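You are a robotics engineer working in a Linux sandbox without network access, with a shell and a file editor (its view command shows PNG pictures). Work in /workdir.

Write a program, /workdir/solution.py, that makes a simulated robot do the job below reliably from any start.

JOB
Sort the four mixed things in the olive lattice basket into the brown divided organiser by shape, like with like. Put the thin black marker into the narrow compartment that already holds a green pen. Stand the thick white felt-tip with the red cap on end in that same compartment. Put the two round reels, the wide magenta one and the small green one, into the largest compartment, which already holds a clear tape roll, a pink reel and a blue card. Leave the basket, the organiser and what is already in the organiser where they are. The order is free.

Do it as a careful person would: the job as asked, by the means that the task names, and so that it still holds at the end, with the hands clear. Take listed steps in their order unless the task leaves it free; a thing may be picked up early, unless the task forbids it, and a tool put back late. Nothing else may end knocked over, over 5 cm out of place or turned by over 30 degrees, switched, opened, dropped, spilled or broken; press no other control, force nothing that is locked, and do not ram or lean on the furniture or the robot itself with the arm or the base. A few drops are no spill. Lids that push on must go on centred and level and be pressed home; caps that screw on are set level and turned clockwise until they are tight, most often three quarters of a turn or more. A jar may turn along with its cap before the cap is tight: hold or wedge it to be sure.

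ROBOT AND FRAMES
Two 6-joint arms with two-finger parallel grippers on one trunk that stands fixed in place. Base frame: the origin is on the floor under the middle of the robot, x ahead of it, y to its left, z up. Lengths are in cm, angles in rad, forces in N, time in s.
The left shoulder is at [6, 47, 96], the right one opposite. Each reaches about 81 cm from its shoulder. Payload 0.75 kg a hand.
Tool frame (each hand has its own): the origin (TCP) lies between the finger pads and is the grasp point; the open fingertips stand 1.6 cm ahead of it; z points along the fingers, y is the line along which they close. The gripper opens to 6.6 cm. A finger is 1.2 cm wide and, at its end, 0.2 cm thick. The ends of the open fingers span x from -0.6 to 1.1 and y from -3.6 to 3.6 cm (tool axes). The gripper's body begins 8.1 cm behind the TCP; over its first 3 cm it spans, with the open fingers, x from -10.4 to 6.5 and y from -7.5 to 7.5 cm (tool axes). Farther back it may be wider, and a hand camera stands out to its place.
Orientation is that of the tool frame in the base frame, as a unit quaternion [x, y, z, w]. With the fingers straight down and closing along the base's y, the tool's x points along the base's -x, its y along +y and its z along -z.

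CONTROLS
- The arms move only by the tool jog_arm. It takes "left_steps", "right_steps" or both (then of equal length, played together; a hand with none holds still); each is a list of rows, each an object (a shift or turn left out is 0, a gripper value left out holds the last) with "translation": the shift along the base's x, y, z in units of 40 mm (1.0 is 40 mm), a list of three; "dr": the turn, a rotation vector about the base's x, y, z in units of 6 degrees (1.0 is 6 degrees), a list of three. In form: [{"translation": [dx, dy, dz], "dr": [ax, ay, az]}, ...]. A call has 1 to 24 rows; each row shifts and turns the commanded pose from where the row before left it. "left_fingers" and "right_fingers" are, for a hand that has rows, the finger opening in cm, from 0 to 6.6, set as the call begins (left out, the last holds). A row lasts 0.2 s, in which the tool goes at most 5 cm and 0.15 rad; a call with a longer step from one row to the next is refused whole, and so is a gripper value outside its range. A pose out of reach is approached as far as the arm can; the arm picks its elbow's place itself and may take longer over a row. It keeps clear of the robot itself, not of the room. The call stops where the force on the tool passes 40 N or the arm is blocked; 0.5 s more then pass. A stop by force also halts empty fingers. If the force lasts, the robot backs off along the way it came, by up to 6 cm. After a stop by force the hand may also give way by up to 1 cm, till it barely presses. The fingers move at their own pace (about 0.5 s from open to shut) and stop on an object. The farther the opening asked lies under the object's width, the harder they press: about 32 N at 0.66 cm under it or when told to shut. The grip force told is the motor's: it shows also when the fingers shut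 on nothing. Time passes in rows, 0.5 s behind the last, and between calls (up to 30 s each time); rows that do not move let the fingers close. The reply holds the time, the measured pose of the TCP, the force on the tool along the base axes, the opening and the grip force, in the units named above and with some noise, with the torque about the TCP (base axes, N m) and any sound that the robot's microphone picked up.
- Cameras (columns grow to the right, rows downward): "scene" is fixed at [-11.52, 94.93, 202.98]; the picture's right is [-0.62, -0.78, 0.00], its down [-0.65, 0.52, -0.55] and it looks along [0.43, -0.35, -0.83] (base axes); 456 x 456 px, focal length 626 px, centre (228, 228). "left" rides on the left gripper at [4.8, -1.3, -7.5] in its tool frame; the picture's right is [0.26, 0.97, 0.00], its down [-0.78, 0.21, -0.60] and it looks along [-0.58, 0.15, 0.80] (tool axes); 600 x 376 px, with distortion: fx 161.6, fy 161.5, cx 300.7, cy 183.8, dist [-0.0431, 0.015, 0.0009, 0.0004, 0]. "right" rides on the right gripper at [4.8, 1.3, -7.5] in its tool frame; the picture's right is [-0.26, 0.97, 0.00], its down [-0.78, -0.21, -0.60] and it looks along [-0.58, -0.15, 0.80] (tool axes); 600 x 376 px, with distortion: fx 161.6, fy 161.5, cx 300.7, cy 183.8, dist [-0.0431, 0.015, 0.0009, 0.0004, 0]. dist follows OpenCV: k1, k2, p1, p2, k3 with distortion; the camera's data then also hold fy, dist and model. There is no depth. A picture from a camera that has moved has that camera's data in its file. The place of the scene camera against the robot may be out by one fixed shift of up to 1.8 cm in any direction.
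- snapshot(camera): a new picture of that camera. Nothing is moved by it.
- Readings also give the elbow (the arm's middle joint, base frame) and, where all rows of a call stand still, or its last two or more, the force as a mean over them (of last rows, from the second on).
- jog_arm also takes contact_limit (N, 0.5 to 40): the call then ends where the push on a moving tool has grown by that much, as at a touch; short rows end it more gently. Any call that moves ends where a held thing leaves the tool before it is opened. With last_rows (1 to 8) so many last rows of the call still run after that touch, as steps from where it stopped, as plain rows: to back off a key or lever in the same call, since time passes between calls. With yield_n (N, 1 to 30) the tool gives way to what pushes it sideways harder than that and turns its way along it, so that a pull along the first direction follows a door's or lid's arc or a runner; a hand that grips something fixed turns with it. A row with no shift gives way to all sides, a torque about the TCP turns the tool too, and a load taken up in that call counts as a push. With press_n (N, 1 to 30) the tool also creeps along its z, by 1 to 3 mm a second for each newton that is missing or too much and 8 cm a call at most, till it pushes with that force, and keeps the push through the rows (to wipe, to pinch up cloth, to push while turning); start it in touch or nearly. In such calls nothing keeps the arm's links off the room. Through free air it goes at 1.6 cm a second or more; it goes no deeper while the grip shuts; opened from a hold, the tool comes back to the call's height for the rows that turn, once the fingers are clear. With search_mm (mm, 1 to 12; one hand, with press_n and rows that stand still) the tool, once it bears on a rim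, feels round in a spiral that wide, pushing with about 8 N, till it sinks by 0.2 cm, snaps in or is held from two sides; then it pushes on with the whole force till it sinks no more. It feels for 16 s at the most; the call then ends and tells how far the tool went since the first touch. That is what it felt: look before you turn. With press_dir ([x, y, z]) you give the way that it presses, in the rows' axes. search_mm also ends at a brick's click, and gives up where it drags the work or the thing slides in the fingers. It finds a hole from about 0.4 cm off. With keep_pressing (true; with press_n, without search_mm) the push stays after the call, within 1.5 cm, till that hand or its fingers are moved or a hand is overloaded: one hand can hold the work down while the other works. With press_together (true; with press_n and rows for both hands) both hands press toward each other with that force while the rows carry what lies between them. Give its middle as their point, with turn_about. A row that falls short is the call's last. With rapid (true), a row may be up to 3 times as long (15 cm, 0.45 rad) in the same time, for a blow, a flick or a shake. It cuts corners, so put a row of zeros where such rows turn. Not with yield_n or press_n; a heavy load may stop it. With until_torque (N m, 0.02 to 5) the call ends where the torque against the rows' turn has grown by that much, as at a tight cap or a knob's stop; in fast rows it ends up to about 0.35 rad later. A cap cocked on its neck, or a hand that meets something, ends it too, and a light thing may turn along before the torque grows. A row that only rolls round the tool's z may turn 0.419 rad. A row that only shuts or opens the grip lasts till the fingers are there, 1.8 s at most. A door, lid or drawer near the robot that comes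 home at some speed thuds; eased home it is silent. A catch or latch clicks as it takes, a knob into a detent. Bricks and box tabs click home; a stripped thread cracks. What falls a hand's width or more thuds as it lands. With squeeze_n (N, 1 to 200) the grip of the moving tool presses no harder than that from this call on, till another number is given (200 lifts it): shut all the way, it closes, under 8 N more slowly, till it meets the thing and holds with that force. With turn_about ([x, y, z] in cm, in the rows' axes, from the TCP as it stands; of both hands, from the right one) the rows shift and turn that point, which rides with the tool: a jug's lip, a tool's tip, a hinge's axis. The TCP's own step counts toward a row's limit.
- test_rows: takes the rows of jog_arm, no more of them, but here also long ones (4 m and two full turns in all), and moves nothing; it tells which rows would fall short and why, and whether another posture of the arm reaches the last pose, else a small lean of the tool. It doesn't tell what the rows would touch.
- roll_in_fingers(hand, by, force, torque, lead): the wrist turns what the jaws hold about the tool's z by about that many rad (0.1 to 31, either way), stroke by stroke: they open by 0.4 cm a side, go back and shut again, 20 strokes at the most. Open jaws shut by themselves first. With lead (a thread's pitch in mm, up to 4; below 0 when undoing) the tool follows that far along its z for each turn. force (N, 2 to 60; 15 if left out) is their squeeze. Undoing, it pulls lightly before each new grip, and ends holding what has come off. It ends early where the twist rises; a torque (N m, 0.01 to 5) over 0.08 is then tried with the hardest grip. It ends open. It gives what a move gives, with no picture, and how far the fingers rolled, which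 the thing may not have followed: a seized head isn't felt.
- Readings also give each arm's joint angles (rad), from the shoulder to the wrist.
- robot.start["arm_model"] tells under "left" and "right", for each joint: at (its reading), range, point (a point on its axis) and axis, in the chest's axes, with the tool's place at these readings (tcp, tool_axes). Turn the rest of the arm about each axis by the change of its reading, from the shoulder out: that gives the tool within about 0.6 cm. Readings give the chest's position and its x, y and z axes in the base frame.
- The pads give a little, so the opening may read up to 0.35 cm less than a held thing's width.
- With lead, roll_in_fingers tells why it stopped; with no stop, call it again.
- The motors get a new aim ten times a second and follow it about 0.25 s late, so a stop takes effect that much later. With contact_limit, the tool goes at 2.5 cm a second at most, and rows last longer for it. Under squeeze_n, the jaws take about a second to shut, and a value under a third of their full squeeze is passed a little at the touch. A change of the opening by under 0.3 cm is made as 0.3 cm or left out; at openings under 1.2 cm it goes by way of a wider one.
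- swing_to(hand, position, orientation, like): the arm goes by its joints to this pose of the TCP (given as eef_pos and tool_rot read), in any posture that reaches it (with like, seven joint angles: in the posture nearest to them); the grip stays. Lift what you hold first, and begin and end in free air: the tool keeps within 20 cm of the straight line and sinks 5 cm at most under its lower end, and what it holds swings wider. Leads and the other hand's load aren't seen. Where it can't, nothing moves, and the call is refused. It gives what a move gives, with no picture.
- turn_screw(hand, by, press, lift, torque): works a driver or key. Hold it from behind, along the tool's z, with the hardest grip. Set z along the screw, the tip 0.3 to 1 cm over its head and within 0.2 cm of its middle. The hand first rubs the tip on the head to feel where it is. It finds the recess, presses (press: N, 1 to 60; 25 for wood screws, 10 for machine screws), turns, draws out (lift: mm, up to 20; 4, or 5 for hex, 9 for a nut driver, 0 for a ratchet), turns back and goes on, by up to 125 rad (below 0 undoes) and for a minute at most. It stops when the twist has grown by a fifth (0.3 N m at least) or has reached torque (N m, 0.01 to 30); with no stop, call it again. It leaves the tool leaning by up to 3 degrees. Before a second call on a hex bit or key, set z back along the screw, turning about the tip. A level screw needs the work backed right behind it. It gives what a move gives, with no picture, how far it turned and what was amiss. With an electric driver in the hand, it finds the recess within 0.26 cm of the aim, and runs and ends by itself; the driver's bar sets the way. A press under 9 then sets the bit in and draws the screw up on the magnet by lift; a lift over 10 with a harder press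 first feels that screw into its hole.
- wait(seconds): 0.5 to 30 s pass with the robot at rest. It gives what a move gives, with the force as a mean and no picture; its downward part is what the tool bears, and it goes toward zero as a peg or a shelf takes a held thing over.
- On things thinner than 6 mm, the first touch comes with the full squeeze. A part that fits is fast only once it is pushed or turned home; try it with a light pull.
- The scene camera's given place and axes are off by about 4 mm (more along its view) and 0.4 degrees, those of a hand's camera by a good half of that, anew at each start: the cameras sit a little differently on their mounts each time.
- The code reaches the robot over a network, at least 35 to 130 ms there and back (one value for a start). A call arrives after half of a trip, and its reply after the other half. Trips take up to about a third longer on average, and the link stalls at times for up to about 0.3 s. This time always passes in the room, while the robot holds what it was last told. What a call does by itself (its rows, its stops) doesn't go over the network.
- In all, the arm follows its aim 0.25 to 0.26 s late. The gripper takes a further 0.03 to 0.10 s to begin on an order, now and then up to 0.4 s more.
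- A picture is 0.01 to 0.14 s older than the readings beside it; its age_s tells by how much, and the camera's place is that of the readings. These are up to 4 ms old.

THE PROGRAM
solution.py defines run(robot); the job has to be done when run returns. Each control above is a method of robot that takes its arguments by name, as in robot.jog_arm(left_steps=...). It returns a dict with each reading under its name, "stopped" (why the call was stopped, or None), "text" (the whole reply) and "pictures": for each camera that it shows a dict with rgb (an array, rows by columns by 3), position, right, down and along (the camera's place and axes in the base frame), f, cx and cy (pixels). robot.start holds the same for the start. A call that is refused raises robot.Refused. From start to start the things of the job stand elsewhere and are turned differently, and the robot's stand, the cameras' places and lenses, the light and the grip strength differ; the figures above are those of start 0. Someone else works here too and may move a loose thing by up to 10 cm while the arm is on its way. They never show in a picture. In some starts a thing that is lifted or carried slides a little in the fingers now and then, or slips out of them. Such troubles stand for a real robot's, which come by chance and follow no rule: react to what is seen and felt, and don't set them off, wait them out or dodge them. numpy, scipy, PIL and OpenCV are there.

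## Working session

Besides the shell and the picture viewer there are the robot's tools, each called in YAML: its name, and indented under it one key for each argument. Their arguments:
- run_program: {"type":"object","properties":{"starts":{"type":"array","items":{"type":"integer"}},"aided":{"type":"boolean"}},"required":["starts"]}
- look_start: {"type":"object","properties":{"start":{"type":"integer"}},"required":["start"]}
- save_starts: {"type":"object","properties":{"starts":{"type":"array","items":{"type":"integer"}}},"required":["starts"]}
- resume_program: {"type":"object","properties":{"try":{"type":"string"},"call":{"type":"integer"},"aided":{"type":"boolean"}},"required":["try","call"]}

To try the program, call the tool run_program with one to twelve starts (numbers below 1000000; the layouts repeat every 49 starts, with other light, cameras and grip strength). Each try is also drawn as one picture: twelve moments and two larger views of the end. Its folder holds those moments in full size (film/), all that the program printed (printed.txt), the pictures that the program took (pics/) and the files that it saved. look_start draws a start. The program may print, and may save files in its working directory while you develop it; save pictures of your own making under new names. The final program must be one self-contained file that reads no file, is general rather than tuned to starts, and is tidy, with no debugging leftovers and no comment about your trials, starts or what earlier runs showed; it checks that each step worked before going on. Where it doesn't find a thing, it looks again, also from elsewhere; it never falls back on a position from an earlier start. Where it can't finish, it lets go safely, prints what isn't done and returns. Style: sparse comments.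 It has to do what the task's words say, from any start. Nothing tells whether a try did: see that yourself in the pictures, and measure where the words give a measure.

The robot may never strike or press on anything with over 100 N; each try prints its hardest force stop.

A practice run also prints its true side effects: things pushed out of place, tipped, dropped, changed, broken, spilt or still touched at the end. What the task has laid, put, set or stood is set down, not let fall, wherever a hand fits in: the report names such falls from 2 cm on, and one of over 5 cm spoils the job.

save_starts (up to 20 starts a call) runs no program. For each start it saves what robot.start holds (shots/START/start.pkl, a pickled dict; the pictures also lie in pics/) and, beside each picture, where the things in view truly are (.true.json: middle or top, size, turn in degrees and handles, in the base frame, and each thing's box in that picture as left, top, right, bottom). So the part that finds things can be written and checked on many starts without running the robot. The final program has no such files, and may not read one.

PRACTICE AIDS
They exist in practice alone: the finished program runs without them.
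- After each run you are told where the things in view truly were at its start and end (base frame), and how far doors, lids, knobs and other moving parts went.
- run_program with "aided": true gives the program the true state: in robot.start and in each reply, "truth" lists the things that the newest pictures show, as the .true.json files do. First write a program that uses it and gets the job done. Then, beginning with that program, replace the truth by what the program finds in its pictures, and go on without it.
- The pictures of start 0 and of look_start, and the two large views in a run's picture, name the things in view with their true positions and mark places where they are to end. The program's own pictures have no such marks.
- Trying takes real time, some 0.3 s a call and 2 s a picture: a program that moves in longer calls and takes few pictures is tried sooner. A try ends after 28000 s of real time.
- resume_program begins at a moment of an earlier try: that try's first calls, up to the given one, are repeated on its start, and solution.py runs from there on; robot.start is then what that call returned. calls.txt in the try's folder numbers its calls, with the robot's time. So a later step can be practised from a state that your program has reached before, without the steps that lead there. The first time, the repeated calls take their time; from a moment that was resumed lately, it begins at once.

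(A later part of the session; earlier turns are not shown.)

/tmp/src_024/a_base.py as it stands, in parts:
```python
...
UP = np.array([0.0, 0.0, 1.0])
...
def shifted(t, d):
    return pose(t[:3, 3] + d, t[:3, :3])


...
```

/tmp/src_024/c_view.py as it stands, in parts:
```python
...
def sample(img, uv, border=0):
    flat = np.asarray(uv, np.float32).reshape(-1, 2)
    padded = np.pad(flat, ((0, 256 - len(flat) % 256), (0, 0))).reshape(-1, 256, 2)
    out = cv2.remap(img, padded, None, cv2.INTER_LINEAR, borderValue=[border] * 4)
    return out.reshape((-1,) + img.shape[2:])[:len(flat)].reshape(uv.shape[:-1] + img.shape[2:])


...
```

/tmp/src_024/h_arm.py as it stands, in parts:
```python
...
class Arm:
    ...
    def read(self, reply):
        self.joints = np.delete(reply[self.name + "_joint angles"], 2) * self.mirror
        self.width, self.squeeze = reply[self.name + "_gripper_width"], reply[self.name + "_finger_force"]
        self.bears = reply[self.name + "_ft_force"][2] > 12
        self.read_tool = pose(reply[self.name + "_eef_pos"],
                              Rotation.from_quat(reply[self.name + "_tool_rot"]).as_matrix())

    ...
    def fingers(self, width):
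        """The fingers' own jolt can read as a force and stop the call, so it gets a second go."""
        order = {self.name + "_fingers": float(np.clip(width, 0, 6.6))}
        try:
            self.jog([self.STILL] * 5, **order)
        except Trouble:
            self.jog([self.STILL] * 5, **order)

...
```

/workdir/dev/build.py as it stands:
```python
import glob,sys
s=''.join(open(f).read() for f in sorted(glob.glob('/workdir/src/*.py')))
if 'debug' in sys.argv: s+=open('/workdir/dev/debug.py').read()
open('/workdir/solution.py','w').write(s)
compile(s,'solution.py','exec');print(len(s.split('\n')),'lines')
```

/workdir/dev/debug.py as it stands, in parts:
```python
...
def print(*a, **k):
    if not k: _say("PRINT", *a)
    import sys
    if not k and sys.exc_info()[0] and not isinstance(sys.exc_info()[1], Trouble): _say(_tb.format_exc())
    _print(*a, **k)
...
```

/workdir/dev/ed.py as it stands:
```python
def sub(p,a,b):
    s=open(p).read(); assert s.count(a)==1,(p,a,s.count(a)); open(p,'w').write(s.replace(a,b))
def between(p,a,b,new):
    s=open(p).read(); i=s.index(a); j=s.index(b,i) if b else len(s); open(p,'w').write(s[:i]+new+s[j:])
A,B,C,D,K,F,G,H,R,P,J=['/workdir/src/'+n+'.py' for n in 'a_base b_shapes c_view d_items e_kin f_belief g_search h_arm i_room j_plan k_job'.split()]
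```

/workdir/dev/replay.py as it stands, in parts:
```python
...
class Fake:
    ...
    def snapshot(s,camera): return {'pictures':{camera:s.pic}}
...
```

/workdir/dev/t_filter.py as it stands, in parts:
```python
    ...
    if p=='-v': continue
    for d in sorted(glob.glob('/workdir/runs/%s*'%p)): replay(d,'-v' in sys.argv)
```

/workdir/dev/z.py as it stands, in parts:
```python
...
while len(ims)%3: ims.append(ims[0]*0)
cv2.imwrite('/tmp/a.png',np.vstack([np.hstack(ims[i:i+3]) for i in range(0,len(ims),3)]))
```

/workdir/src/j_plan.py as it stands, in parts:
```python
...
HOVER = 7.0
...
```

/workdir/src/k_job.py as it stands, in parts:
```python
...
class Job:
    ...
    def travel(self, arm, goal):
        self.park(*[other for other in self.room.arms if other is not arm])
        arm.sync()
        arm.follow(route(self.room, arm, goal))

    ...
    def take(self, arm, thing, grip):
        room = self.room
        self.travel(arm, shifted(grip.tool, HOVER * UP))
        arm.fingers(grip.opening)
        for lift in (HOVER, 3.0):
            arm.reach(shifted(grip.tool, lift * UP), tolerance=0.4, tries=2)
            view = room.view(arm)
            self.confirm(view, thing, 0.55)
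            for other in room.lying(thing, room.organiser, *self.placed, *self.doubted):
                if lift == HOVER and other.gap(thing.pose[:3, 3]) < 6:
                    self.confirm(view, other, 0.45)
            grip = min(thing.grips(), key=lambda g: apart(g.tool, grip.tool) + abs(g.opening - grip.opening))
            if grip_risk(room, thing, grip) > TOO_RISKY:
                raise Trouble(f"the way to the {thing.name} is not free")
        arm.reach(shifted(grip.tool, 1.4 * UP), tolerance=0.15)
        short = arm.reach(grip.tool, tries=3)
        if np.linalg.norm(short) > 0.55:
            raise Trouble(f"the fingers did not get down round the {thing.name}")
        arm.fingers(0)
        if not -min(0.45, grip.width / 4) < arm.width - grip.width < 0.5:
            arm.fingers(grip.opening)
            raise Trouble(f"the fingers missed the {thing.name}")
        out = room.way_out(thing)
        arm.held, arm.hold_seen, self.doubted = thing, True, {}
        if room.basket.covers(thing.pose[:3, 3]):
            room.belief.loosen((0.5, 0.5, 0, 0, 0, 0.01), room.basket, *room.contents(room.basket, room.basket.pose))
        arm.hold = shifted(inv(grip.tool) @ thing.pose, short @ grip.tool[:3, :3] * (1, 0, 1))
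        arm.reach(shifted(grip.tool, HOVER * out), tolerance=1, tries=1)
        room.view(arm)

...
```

```bash
cd /workdir && sed -n 265,340p runs/029_start345/calls.txt | paste - - - ; ls runs/029_start345/pics/*.png | tail -26 | xargs -n1 basename | tr '\n' ' '; cat runs/029_start345/printed.txt; cat dev/debug.py
```

```text
265 562.5 s jog_arm	266 563.7 s jog_arm	267 565.0 s jog_arm
268 566.2 s jog_arm	269 568.0 s jog_arm	270 570.1 s jog_arm
271 575.6 s jog_arm	272 580.2 s jog_arm	273 582.0 s jog_arm
274 582.2 s snapshot	275 589.3 s jog_arm	276 590.3 s jog_arm
277 595.8 s jog_arm	278 596.8 s jog_arm	279 597.0 s snapshot
280 630.8 s jog_arm	281 632.7 s jog_arm	282 632.8 s snapshot
283 635.0 s jog_arm	284 635.1 s snapshot	285 636.7 s jog_arm
286 637.9 s jog_arm	287 639.2 s jog_arm	288 640.4 s jog_arm
289 641.7 s jog_arm	290 642.9 s jog_arm	291 644.1 s jog_arm
292 646.0 s jog_arm	293 648.4 s jog_arm	294 648.6 s snapshot
295 683.5 s jog_arm	296 686.6 s jog_arm	297 686.7 s snapshot
298 688.8 s jog_arm	299 690.2 s jog_arm	300 691.4 s jog_arm
301 693.7 s jog_arm	302 696.1 s jog_arm	303 700.4 s jog_arm
304 702.4 s jog_arm	305 702.6 s snapshot	306 709.6 s jog_arm
307 711.2 s jog_arm	308 716.7 s jog_arm	309 719.7 s jog_arm
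310 721.5 s jog_arm	311 722.7 s jog_arm	312 724.0 s jog_arm
313 724.1 s snapshot	314 726.9 s jog_arm	315 732.4 s jog_arm
316 734.9 s jog_arm	317 740.3 s jog_arm	318 741.8 s jog_arm
319 741.9 s snapshot	320 744.3 s jog_arm	321 744.5 s snapshot
322 746.6 s jog_arm	323 746.7 s snapshot	324 749.0 s jog_arm
325 749.1 s snapshot	326 751.2 s jog_arm	327 751.3 s snapshot
328 753.4 s jog_arm	329 753.5 s snapshot	330 755.7 s jog_arm
331 755.8 s snapshot	332 757.9 s jog_arm	333 758.0 s snapshot
334 764.4 s jog_arm	335 765.8 s jog_arm	
232_left.png 235_left.png 243_left.png 250_right.png 253_right.png 261_right.png 265_right.png 272_right.png 281_right.png 293_right.png 312_right.png 317_left.png 321_left.png 323_left.png 333_left.png 337_left.png 345_left.png 354_right.png 360_left.png 362_left.png 364_left.png 366_left.png 368_left.png 370_left.png 372_left.png 375_left.png Note: the basket seems to have been moved.
Note: there is no safe grip on the black marker.
Note: there is no safe grip on the black marker.
Note: there is no safe grip on the black marker.
Note: there is no safe grip on the black marker.
Note: there is no safe grip on the black marker.
Note: there is no safe grip on the black marker.
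Note: there is no safe grip on the black marker.
Note: there is no safe grip on the black marker.
Not done: the black marker is not in its place.


# ================================================================ debug only
import time as _time, os as _os, traceback as _tb
np.set_printoptions(precision=2, suppress=True, linewidth=170)
_D = {"n": 0, "im": None, "view": None, "truth": {}, "clock": 0, "calls": 0, "log": open("debug.txt", "w"), "forces": open("forces.txt", "w"), "arms": {}, "force": np.zeros(3)}
_NAMES = {'magenta reel': 'magenta ribbon reel', 'green reel': 'green thread reel', 'white felt-tip': 'marker pen', 'black marker': 'black marker'}
def _say(*a):
    print("%5.0f c%d" % (_D["clock"], _D["calls"]), *a, file=_D["log"], flush=True)
_print = print
def print(*a, **k):
    if not k: _say("PRINT", *a)
    import sys
    if not k and sys.exc_info()[0] and not isinstance(sys.exc_info()[1], Trouble): _say(_tb.format_exc())
    _print(*a, **k)
def _flush():
    if _D["im"] is not None:
        cv2.imwrite("v%03d.jpg" % _D["n"], _D["im"], [cv2.IMWRITE_JPEG_QUALITY, 88])
def _draw(view, item, X, col):
    if view is not _D["view"]: return
    E = item.edges(inv(X)[:3, 3])
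    if not len(E.p): return
    uv, n, s = edge_profiles(view, E, X, np.array([-.7, 0, .7]))
    for q, k in zip(uv, s.max(1)):
        if abs(q).max() < 1000:
            c = (col if k > .04 else (0, 0, 255)) if sample(view.free, q[None])[0] > .9 else (255, 128, 0)
            cv2.circle(_D["im"], tuple(np.int32(((q + .5) * 2 - .5) * 8)), 6, c, -1, shift=3)
def _wrap(cls, name, after):
    f = getattr(cls, name)
    def g(*a, **k):
        t = _time.process_time()
        try: r = f(*a, **k)
        except Trouble as e:
            _say(name, "TROUBLE", e); raise
        after(r, _time.process_time() - t, *a, **k); return r
    setattr(cls, name, g)
def _true(item):
    x = _D["truth"].get(_NAMES.get(item.name, ""))
    if x is None or "centre" not in x: return ""
    return "true %s yaw %s tilt %s" % (x["centre"], x.get("yaw"), x.get("tilt"))
def _err(item, at):
    x = _D["truth"].get(_NAMES.get(item.name, ""))
    if x is None or "centre" not in x: return ""
    out = "err %s" % (at[:3, 3] - x["centre"])
    if isinstance(item, Pen): out += " tilt %.1f/%s" % (np.degrees(np.arcsin(abs(at[2, 2]))), x.get("tilt"))
    else: out += " tilt %.1f/%s" % (np.degrees(np.arccos(min(1, abs(at[2, 2])))), x.get("tilt"))
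    return out
def _view(r, dt, v, owner):
    _flush(); _D["n"] += 1; _D["view"] = v
    _D["im"] = cv2.resize(v.rgb[:, :, ::-1].astype(np.uint8), None, fx=2, fy=2, interpolation=cv2.INTER_CUBIC)
    _say("VIEW", _D["n"], owner.name, owner.tool()[:3, 3] if owner.name != "scene" else "")
_wrap(View, "attach", _view)
_M = []
_wrap(Room, "sight", lambda r, dt, *a, **k: _M.append(None if r is None else round(float(r[0]), 2)))
_wrap(Belief, "expects", lambda r, dt, *a, **k: _M.append("exp" if r else "new"))
def _tracked(name):
    def after(r, dt, room, view, item, *a, **k):
        if item.pose is not None and r: _draw(view, item, inv(view.place) @ item.pose, (0, 255, 0))
        _say("  ", name, item.name, r, _M[:8], item.pose[:3, 3] if item.pose is not None else None, _err(item, item.pose) if item.pose is not None else "",
             "off %s" % np.degrees(view.owner.offset) if view.joints is not None else "", "%.1fs" % dt); _M.clear()
    return after
for _n in ("track", "find_thing", "find_container", "find_settled"): _wrap(Room, _n, _tracked(_n))
def _held(r, dt, room, view, arm):
    free = view.free; view.free = _D["free"]
    _draw(view, arm.held, inv(arm.mount) @ arm.hold, (0, 255, 255))
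    m = edge_match(view, (lambda E: E.keep(sample(view.free, view.pixels(apply(inv(arm.mount) @ arm.hold, E.p))) > .99))(arm.held.edges(apply(inv(arm.hold), arm.mount[:3, 3]))), inv(arm.mount) @ arm.hold)
    view.free = free
    _say("   held", arm.hold_seen, "%.2f" % m, _D.pop("fits", ""), "was", _D["hold"][:3, 3], _D["hold"][:3, 2], "now", arm.hold[:3, 3], arm.hold[:3, 2], "w %.2f" % arm.width, _err(arm.held, arm.tool() @ arm.hold))
_wrap(Arm, "fit_hold", lambda r, dt, arm, view, thing, hold, *a: _D.setdefault("fits", []).append("%.2f/%.2f" % (r[0], np.linalg.norm(r[1][:3, 3] - hold[:3, 3]))))
_see = Room.see_held
def _see2(room, view, arm):
    _D["free"] = view.free.copy(); _D["hold"] = arm.hold; return _see(room, view, arm)
Room.see_held = _see2
_wrap(Room, "see_held", _held)
_wrap(Arm, "__init__", lambda r, dt, arm, *a: _D["arms"].update({arm.name: arm}))
_follow = Arm.follow
def _follow2(arm, *a, **k):
    _D["moves"] = _D.get("moves", 0) + 1; return _follow(arm, *a, **k)
Arm.follow = _follow2
def _reach(r, dt, arm, tool, *a, **k):
    _say("   reach z %.1f" % tool[2, 3], "left", r, "rot %.1f" % np.degrees(np.linalg.norm(gap(arm.tool(), tool)[3:])), "n", _D.get("moves"), "lag", (1000 * (arm.joints - arm.aim)).astype(int), "F %.0f q3 %.2f" % (np.linalg.norm(_D["force"]), arm.joints[2])); _D["moves"] = 0
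_wrap(Arm, "reach", _reach)
_wrap(Arm, "fingers", lambda r, dt, arm, w: _say("   fingers %.2f -> %.2f" % (w, arm.width)))
_wrap(Job, "travel", lambda r, dt, job, arm, goal: (_say("TRAVEL", arm.name, goal[:3, 3], "z", goal[:3, 2], "q", arm.joints, "left", gap(arm.tool(), goal)[:3]), _D.update(moves=0)))
_wrap(Job, "take", lambda r, dt, job, arm, thing, grip: _say("TAKEN", thing.name))
_wrap(Job, "let_go", lambda r, dt, job, arm, *a: _say("LET GO", apply(inv(job.room.organiser.pose) @ arm.tool(), TIP), _D.pop("fits", "")))
_wrap(Job, "check", lambda r, dt, job, *a: _say("CHECK", [(t.tint, _local(_NAMES[t.name])) for t in job.room.things if t in job.placed]))
_wrap(Job, "descend", lambda r, dt, *a, **k: _say("DESCEND", r))
_wrap(Room, "spots", lambda r, dt, room, view, thing, *a: _M.append("c" + "/".join("%.2f" % s[0] for s in r)))
_plan = Lowering.plan
def _plan2(self, arm, hold, width, shortlist=8):
    r = _plan(self, arm, hold, width, shortlist)
    if shortlist == 8: _say("PLAN cost %.1f" % r.cost, *(("tilt %.0f" % np.degrees(np.arccos(-r.turn[2, 2])), "z", r.turn[:, 2], r.places[[0, 5, 9, -1]].round(1).tolist()) if r.turn is not None else ()))
    return r
Lowering.plan = _plan2
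_best = best_grip
def best_grip(room, thing, lowering=None, *a):
    t = _time.process_time(); r = _best(room, thing, lowering, *a)
    if not a: _say("GRIP", thing.name, "%.1f" % r[0], *((r[1].name, r[2].tool[:3, 3], "z", r[2].tool[:3, 2], r[2].opening) if r[1] else ()), "%.1fs" % (_time.process_time() - t))
    return r
_lay = best_layby
def best_layby(*a):
    t = _time.process_time(); r = _lay(*a); _say("LAYBY %.1f" % r[0], None if r[1] is None else r[1][:3, 3], "%.1fs" % (_time.process_time() - t)); return r
class _Robot:
    def __init__(self, robot): self._r = robot; self.start = robot.start; self.Refused = robot.Refused
    def __getattr__(self, name):
        f = getattr(self._r, name)
        def g(**k):
            r = f(**k); _D["calls"] += 1; _D["clock"] = r.get("clock", _D["clock"])
            if name == "snapshot": _D["truth"] = {x["name"]: x for x in r.get("truth") or []}; _watch(None)
            if name == "jog_arm":
                h = "left" if "left_steps" in k else "right"
                _D["force"] = np.array(r[h + "_ft_force"])
                _print(_D["calls"], h, *r[h + "_joint angles"], *r[h + "_ft_force"], *r[h + "_ft_torque"], *_D["arms"][h].aim, file=_D["forces"], flush=True)
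            if r.get("stopped"): _say("STOPPED", r["stopped"], r["text"][-600:] if "force" not in r["stopped"] else "")
            extra = [l for l in r.get("text", "").split("\n") if "sound" in l.lower() or "heard" in l.lower()]
            if extra: _say("SOUND", extra)
            return r
        return g
_run = run
def run(robot):
    try: _run(_Robot(robot))
    except Exception:
        _say(_tb.format_exc()); _print(_tb.format_exc())
    finally: _flush(); _say("END")
import pickle as _pk
_ARM = ("offset", "lag", "aim", "synced", "mount", "mount_fits", "given_mount", "hold", "hold_seen", "home", "looked_from")
def _dump(job, tag):
    r = job.room
    s = {"poses": [i.pose for i in r.items], "cov": r.belief.cov, "scene": r.scene.place, "clutter": np.float16(r.clutter), "top": np.float16(r.top),
         "arms": [dict({k: getattr(a, k) for k in _ARM}, held=a.held and a.held.name) for a in r.arms], "done": [t.name for t in job.placed]}
    _pk.dump(s, open("state_c%d.pkl" % _D["calls"], "wb")); _say("STATE", tag)
def _restore(robot, s):
    st = dict(robot.start); st["pictures"] = {}
    for c in ("left", "right", "scene"): st["pictures"].update(robot.snapshot(camera=c)["pictures"])
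    robot.start = st; job = Job(robot); r = job.room
    for i, p in zip(r.items, s["poses"]): i.pose = p
    r.belief.cov, r.scene.place, r.clutter = s["cov"], s["scene"], np.float64(s["clutter"]); r.top = np.float64(s.get("top", r.clutter))
    for a, x in zip(r.arms, s["arms"]):
        a.__dict__.update(x); a.held = next((t for t in r.things if t.name == x["held"]), None)
    job.placed = {t for t in r.things if t.name in s["done"]}
    return job
def _before(name):
    f = getattr(Job, name)
    def g(job, *a, **k):
        _dump(job, name); return f(job, *a, **k)
    setattr(Job, name, g)
for _n in ("sort_one", "stow", "let_go", "check"): _before(_n)
def _local(name):
    T = _D["truth"]; o = _D.get("org"); p = T.get(name)
    if o is None or p is None: return None
    a = np.radians(o["yaw"]); c = np.array(o.get("top", o.get("centre")))
    return np.round((np.array(p["centre"]) - c) @ rot(a * UP), 2), "yaw", (p["yaw"] - o["yaw"] + 180) % 360 - 180, "tilt", p.get("tilt")
def _watch(room, *a):
    T = _D["truth"]
    _D["org"] = T.get("organiser big compartment", _D.get("org"))
    for n in ("organiser big compartment", "olive lattice basket", "green pen", "pink ribbon", "blue card sheet", "narrow tape roll"):
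        if n in T:
            c = np.array(T[n].get("centre", T[n].get("top")))
            if n in _D.setdefault("was", {}) and np.abs(c - _D["was"][n]).max() > 0.15: _say("   MOVED", n, c - _D["was"][n]); _D["was"][n] = c
            _D["was"].setdefault(n, c)
```

```bash
cd /workdir && cat > dev/pm.py <<'E'
import sys,cv2,numpy as np,glob
d=glob.glob('/workdir/runs/%s*'%sys.argv[1])[0]
ims=[]
for n in sys.argv[2:]:
    f=(glob.glob('%s/pics/%s_*.png'%(d,n))+glob.glob('%s/film/%s*.png'%(d,n)))[0]
    i=cv2.imread(f); i=cv2.resize(i,(int(i.shape[1]*470/i.shape[0]),470)); c=np.zeros((470,750,3),np.uint8); c[:,:min(750,i.shape[1])]=i[:,:750]
    cv2.putText(c,f.split('/')[-1],(5,25),0,.8,(0,255,255),2); ims.append(c)
while len(ims)%2: ims.append(ims[0]*0)
cv2.imwrite('/tmp/a.png',np.vstack([np.hstack(ims[i:i+2]) for i in range(0,len(ims),2)]))
E
python dev/pm.py 029_start345 312 317 333 337 345 354
```

```text
(no output)
```

View /tmp/a.png

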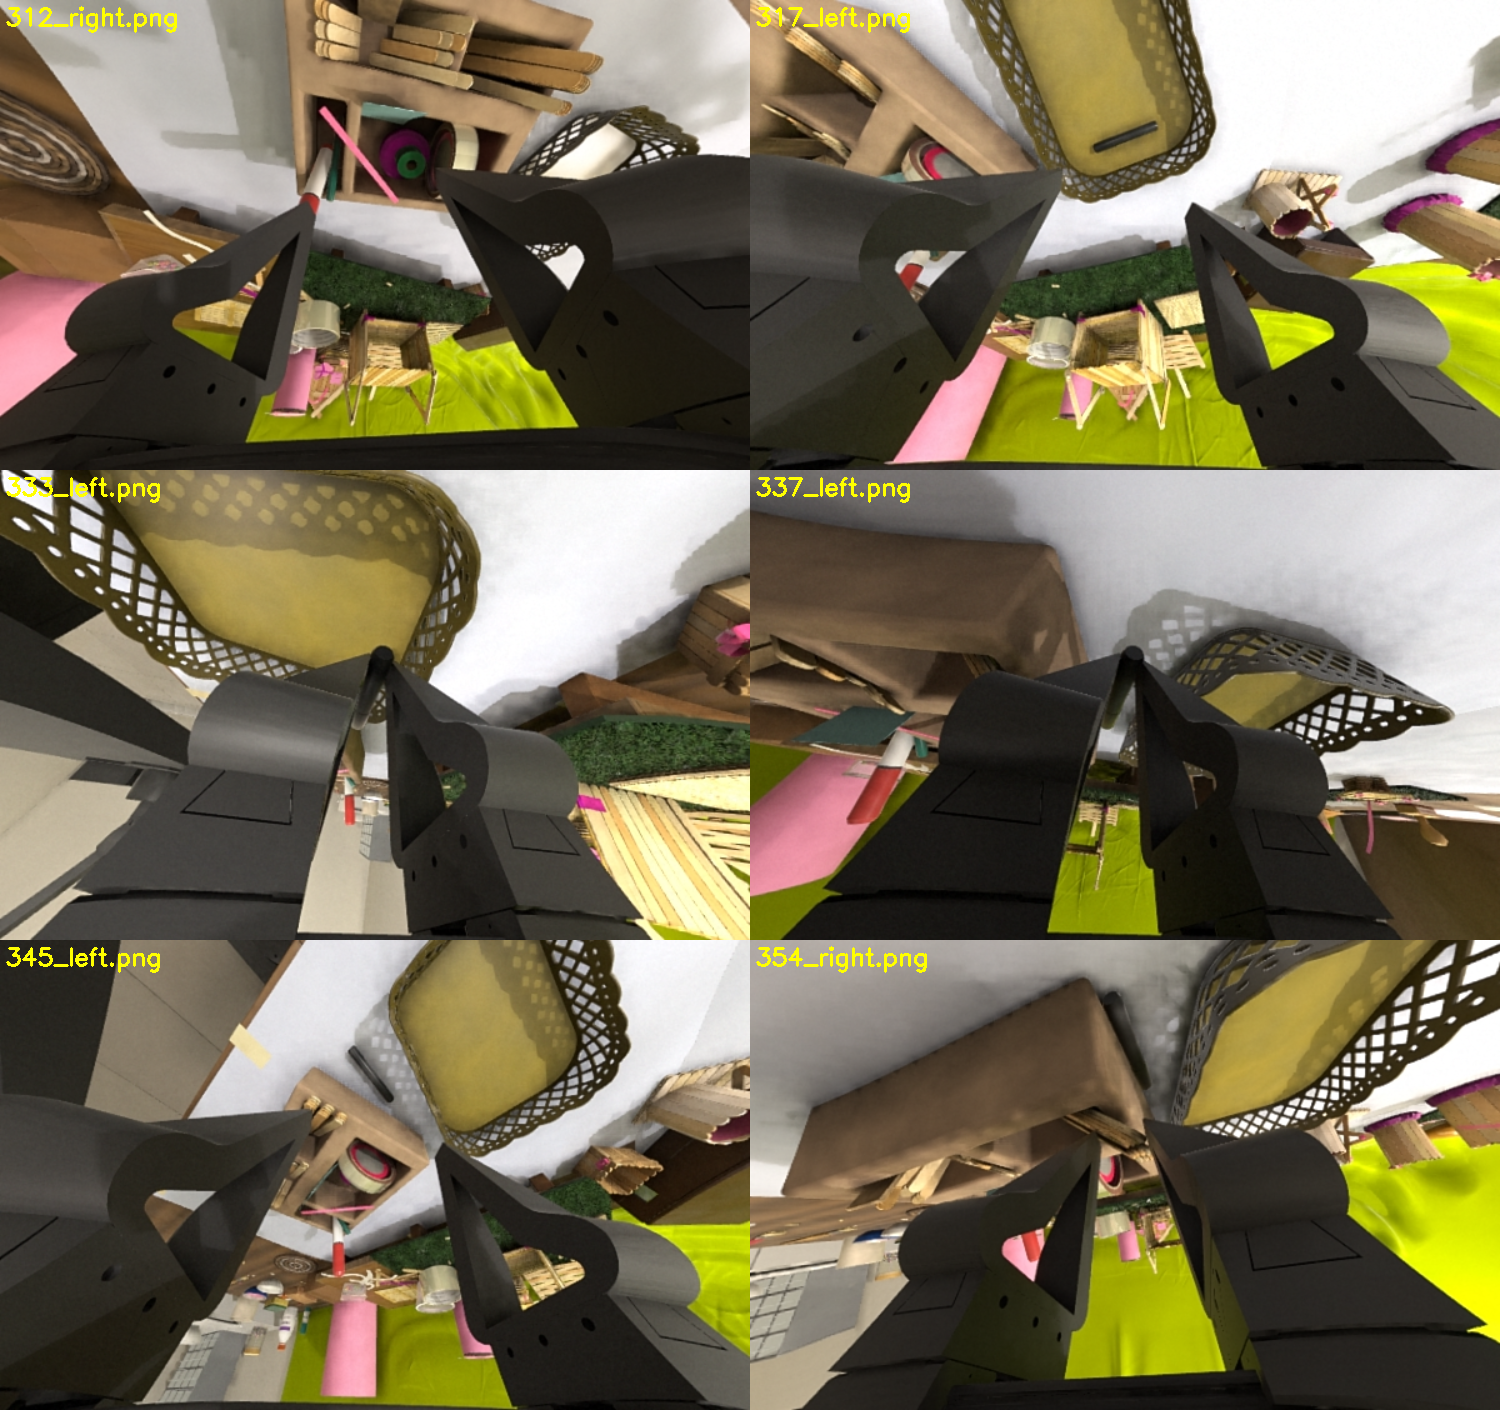

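```bash
cd /workdir && cat > solution.py <<'E'
def run(robot):
    for k in ("clock","left_eef_pos","right_eef_pos","right_tool_rot","right_ft_force","right_elbow"):
        print(k, robot.start.get(k))
    r = robot.snapshot(camera="scene")
    for x in r.get("truth") or []:
        if "organiser" in x["name"] or "basket" in x["name"] or "marker" in x["name"]:
            print(x["name"], x.get("centre", x.get("top")), x.get("yaw"))
E
```

```text
(no output)
```

resume_program:
  try: "029_start345"
  call: 308
  aided: true

```text
start 345: the program ran to its end; ended at 717 s after 1 calls; force stops 0; side effects: none; picture: runs/030_start345/film.png
truly, at the start (base frame, cm): black marker middle [51.0, 15.0, 76.8], turned -90.0 degrees; organiser pen slot top [50.1, -16.8, 76.6], turned 107.0 degrees; marker pen middle [47.0, 15.0, 77.2], turned -90.0 degrees; magenta ribbon reel middle [41.7, 11.5, 77.1], turned -90.0 degrees; organiser big compartment top [47.5, -7.0, 76.6], turned 107.0 degrees; green thread reel middle [40.5, 17.0, 77.3], turned -90.0 degrees; half stick middle [38.2, -12.0, 81.5], turned 103.0 degrees; craft stick middle [36.9, -5.3, 80.6], turned 103.0 degrees; half stick middle [39.2, -11.9, 81.4], turned 103.0 degrees; half stick middle [39.3, -12.4, 81.3], turned 103.0 degrees; cardboard offcut middle [39.0, -16.2, 81.9], turned -167.0 degrees; craft stick middle [38.1, -5.0, 80.7], turned 104.0 degrees; craft stick middle [38.0, -4.8, 80.6], turned 104.0 degrees; craft stick middle [38.0, -4.5, 80.6], turned 103.0 degrees; stick stub middle [39.4, -12.9, 81.2], turned 103.0 degrees; long stick offcut middle [41.1, -11.5, 81.7], turned 104.0 degrees
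truly, at the end (base frame, cm): black marker middle [39.1, 2.9, 76.5], turned 0.0 degrees; marker pen middle [53.9, -16.8, 83.3], turned 5.0 degrees; magenta ribbon reel middle [48.9, -8.0, 77.4], turned 89.0 degrees; organiser big compartment top [47.5, -7.1, 76.6], turned 107.0 degrees; green thread reel middle [48.8, -7.5, 79.2], turned 150.0 degrees; half stick middle [38.2, -12.0, 81.5], turned 103.0 degrees; half stick middle [39.2, -11.9, 81.4], turned 103.0 degrees; cardboard offcut middle [39.0, -16.2, 81.9], turned -167.0 degrees; half stick middle [39.3, -12.4, 81.3], turned 103.0 degrees; stick stub middle [39.4, -12.9, 81.2], turned 103.0 degrees; half stick middle [40.3, -12.2, 81.3], turned 104.0 degrees; long stick offcut middle [41.1, -11.5, 81.7], turned 104.0 degrees; half stick middle [40.4, -13.0, 81.0], turned 104.0 degrees; long stick offcut middle [41.3, -12.3, 81.5], turned 104.0 degrees; craft stick middle [36.8, -5.3, 80.6], turned 105.0 degrees; craft stick middle [36.8, -5.1, 80.6], turned 105.0 degrees
clock 716.7
left_eef_pos [27.96, 52.4, 109.19]
right_eef_pos [33.37, -13.07, 91.38]
right_tool_rot [0.065, 0.972, -0.115, 0.195]
right_ft_force [-5.3, -10.8, 1.6]
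right_elbow [13.6, -32.3, 121.81]
black marker [39.1, 2.9, 76.5] 0.0
marker pen [53.9, -16.8, 83.3] 5.0
organiser big compartment [47.5, -7.1, 76.6] 107.0
```

resume_program:
  try: "029_start345"
  call: 309
  aided: true

```text
start 345: the program ran to its end; ended at 720 s after 1 calls; force stops 0; side effects: stock stick is still touched; picture: runs/031_start345/film.png
truly, at the start (base frame, cm): black marker middle [51.0, 15.0, 76.8], turned -90.0 degrees; organiser pen slot top [50.1, -16.8, 76.6], turned 107.0 degrees; marker pen middle [47.0, 15.0, 77.2], turned -90.0 degrees; magenta ribbon reel middle [41.7, 11.5, 77.1], turned -90.0 degrees; organiser big compartment top [47.5, -7.0, 76.6], turned 107.0 degrees; green thread reel middle [40.5, 17.0, 77.3], turned -90.0 degrees; half stick middle [38.2, -12.0, 81.5], turned 103.0 degrees; craft stick middle [36.9, -5.3, 80.6], turned 103.0 degrees; half stick middle [39.2, -11.9, 81.4], turned 103.0 degrees; half stick middle [39.3, -12.4, 81.3], turned 103.0 degrees; cardboard offcut middle [39.0, -16.2, 81.9], turned -167.0 degrees; craft stick middle [38.1, -5.0, 80.7], turned 104.0 degrees; craft stick middle [38.0, -4.8, 80.6], turned 104.0 degrees; craft stick middle [38.0, -4.5, 80.6], turned 103.0 degrees; stick stub middle [39.4, -12.9, 81.2], turned 103.0 degrees; long stick offcut middle [41.1, -11.5, 81.7], turned 104.0 degrees
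truly, at the end (base frame, cm): black marker middle [39.1, 2.9, 76.5], turned 0.0 degrees; marker pen middle [53.1, -16.5, 83.3], turned -8.0 degrees; magenta ribbon reel middle [48.6, -7.2, 77.4], turned 86.0 degrees; organiser big compartment top [47.3, -6.2, 76.6], turned 104.0 degrees; green thread reel middle [48.6, -6.7, 79.2], turned 146.0 degrees; craft stick middle [37.9, -2.5, 80.6], turned 99.0 degrees; craft stick middle [36.6, -2.9, 80.5], turned 100.0 degrees; craft stick middle [37.9, -2.8, 80.6], turned 100.0 degrees; craft stick middle [36.7, -3.2, 80.5], turned 101.0 degrees; craft stick middle [39.1, -2.4, 80.6], turned 98.0 degrees; craft stick middle [37.9, -3.1, 80.6], turned 100.0 degrees; craft stick middle [36.8, -3.5, 80.5], turned 101.0 degrees; craft stick middle [37.9, -3.3, 80.6], turned 100.0 degrees; craft stick middle [37.9, -3.6, 80.7], turned 101.0 degrees; craft stick middle [36.8, -3.8, 80.5], turned 101.0 degrees; craft stick middle [39.3, -3.2, 80.6], turned 98.0 degrees
clock 719.7
left_eef_pos [27.97, 52.41, 109.22]
right_eef_pos [36.34, 1.69, 84.74]
right_tool_rot [0.018, 0.951, -0.011, 0.31]
right_ft_force [1.7, 3.8, 12.4]
right_elbow [14.9, -23.3, 113.21]
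black marker [39.1, 2.9, 76.5] 0.0
marker pen [53.2, -16.5, 83.3] -8.0
organiser big compartment [47.3, -6.2, 76.6] 104.0
```

```bash
cd /workdir && python - <<'E'
exec(open('dev/ed.py').read())
sub(J,'''        self.travel(arm, shifted(grip.tool, HOVER * UP))
        arm.fingers(grip.opening)
''','''        arm.fingers(grip.opening)
        self.travel(arm, shifted(grip.tool, HOVER * UP))
''')
E
python dev/build.py
cat > dev/ends.py <<'E'
import sys,cv2,numpy as np,glob
ims=[]
for d in sorted(glob.glob('/workdir/runs/%s_*'%sys.argv[1])):
    i=cv2.imread(sorted(glob.glob(d+'/film/*.png'))[-1]); h,w=i.shape[:2]
    i=cv2.resize(i[int(h*.3):, int(w*.1):int(w*.95)],(480,400),interpolation=cv2.INTER_CUBIC)
    cv2.putText(i,d.split('start')[-1],(5,25),0,.8,(0,255,255),2); ims.append(i)
while len(ims)%4: ims.append(ims[0]*0)
cv2.imwrite('/tmp/a.png',np.vstack([np.hstack(ims[i:i+4]) for i in range(0,len(ims),4)]))
E
python dev/ends.py 029
```

```text
1933 lines
```

View /tmp/a.png

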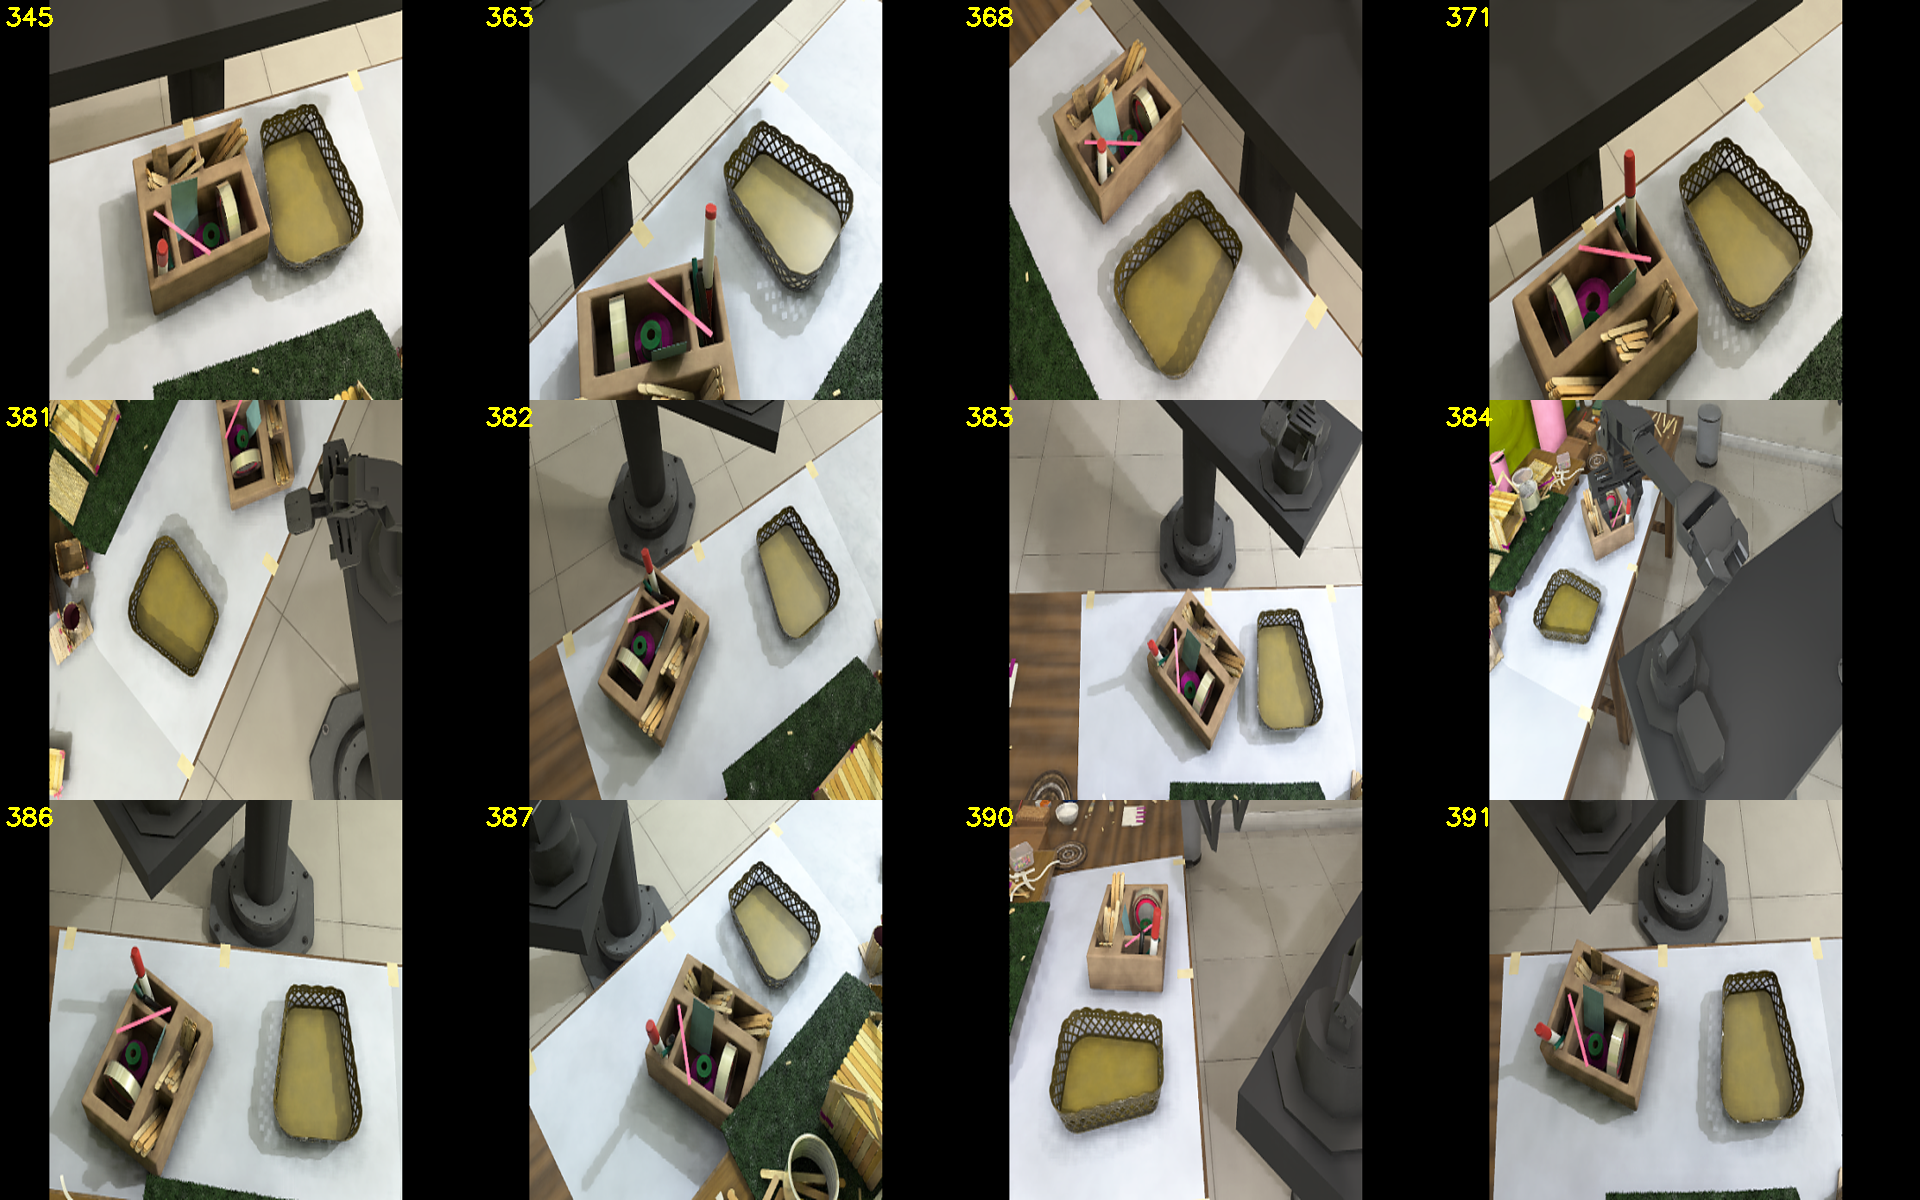

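```bash
cd /workdir && cp solution.py dev/final_v2.py && md5sum solution.py && python -c "
import random; random.seed(1)
s=random.sample(range(1000,999999),11); print(s,[x%49 for x in s], 2+49*30)"
```

```text
bf992a94126e675ea88e18d6cffd7fe7  solution.py
[141891, 597853, 889598, 842235, 801875, 67172, 268459, 124646, 520501, 798926, 472325] [36, 4, 3, 23, 39, 42, 37, 39, 23, 30, 14] 1472
```

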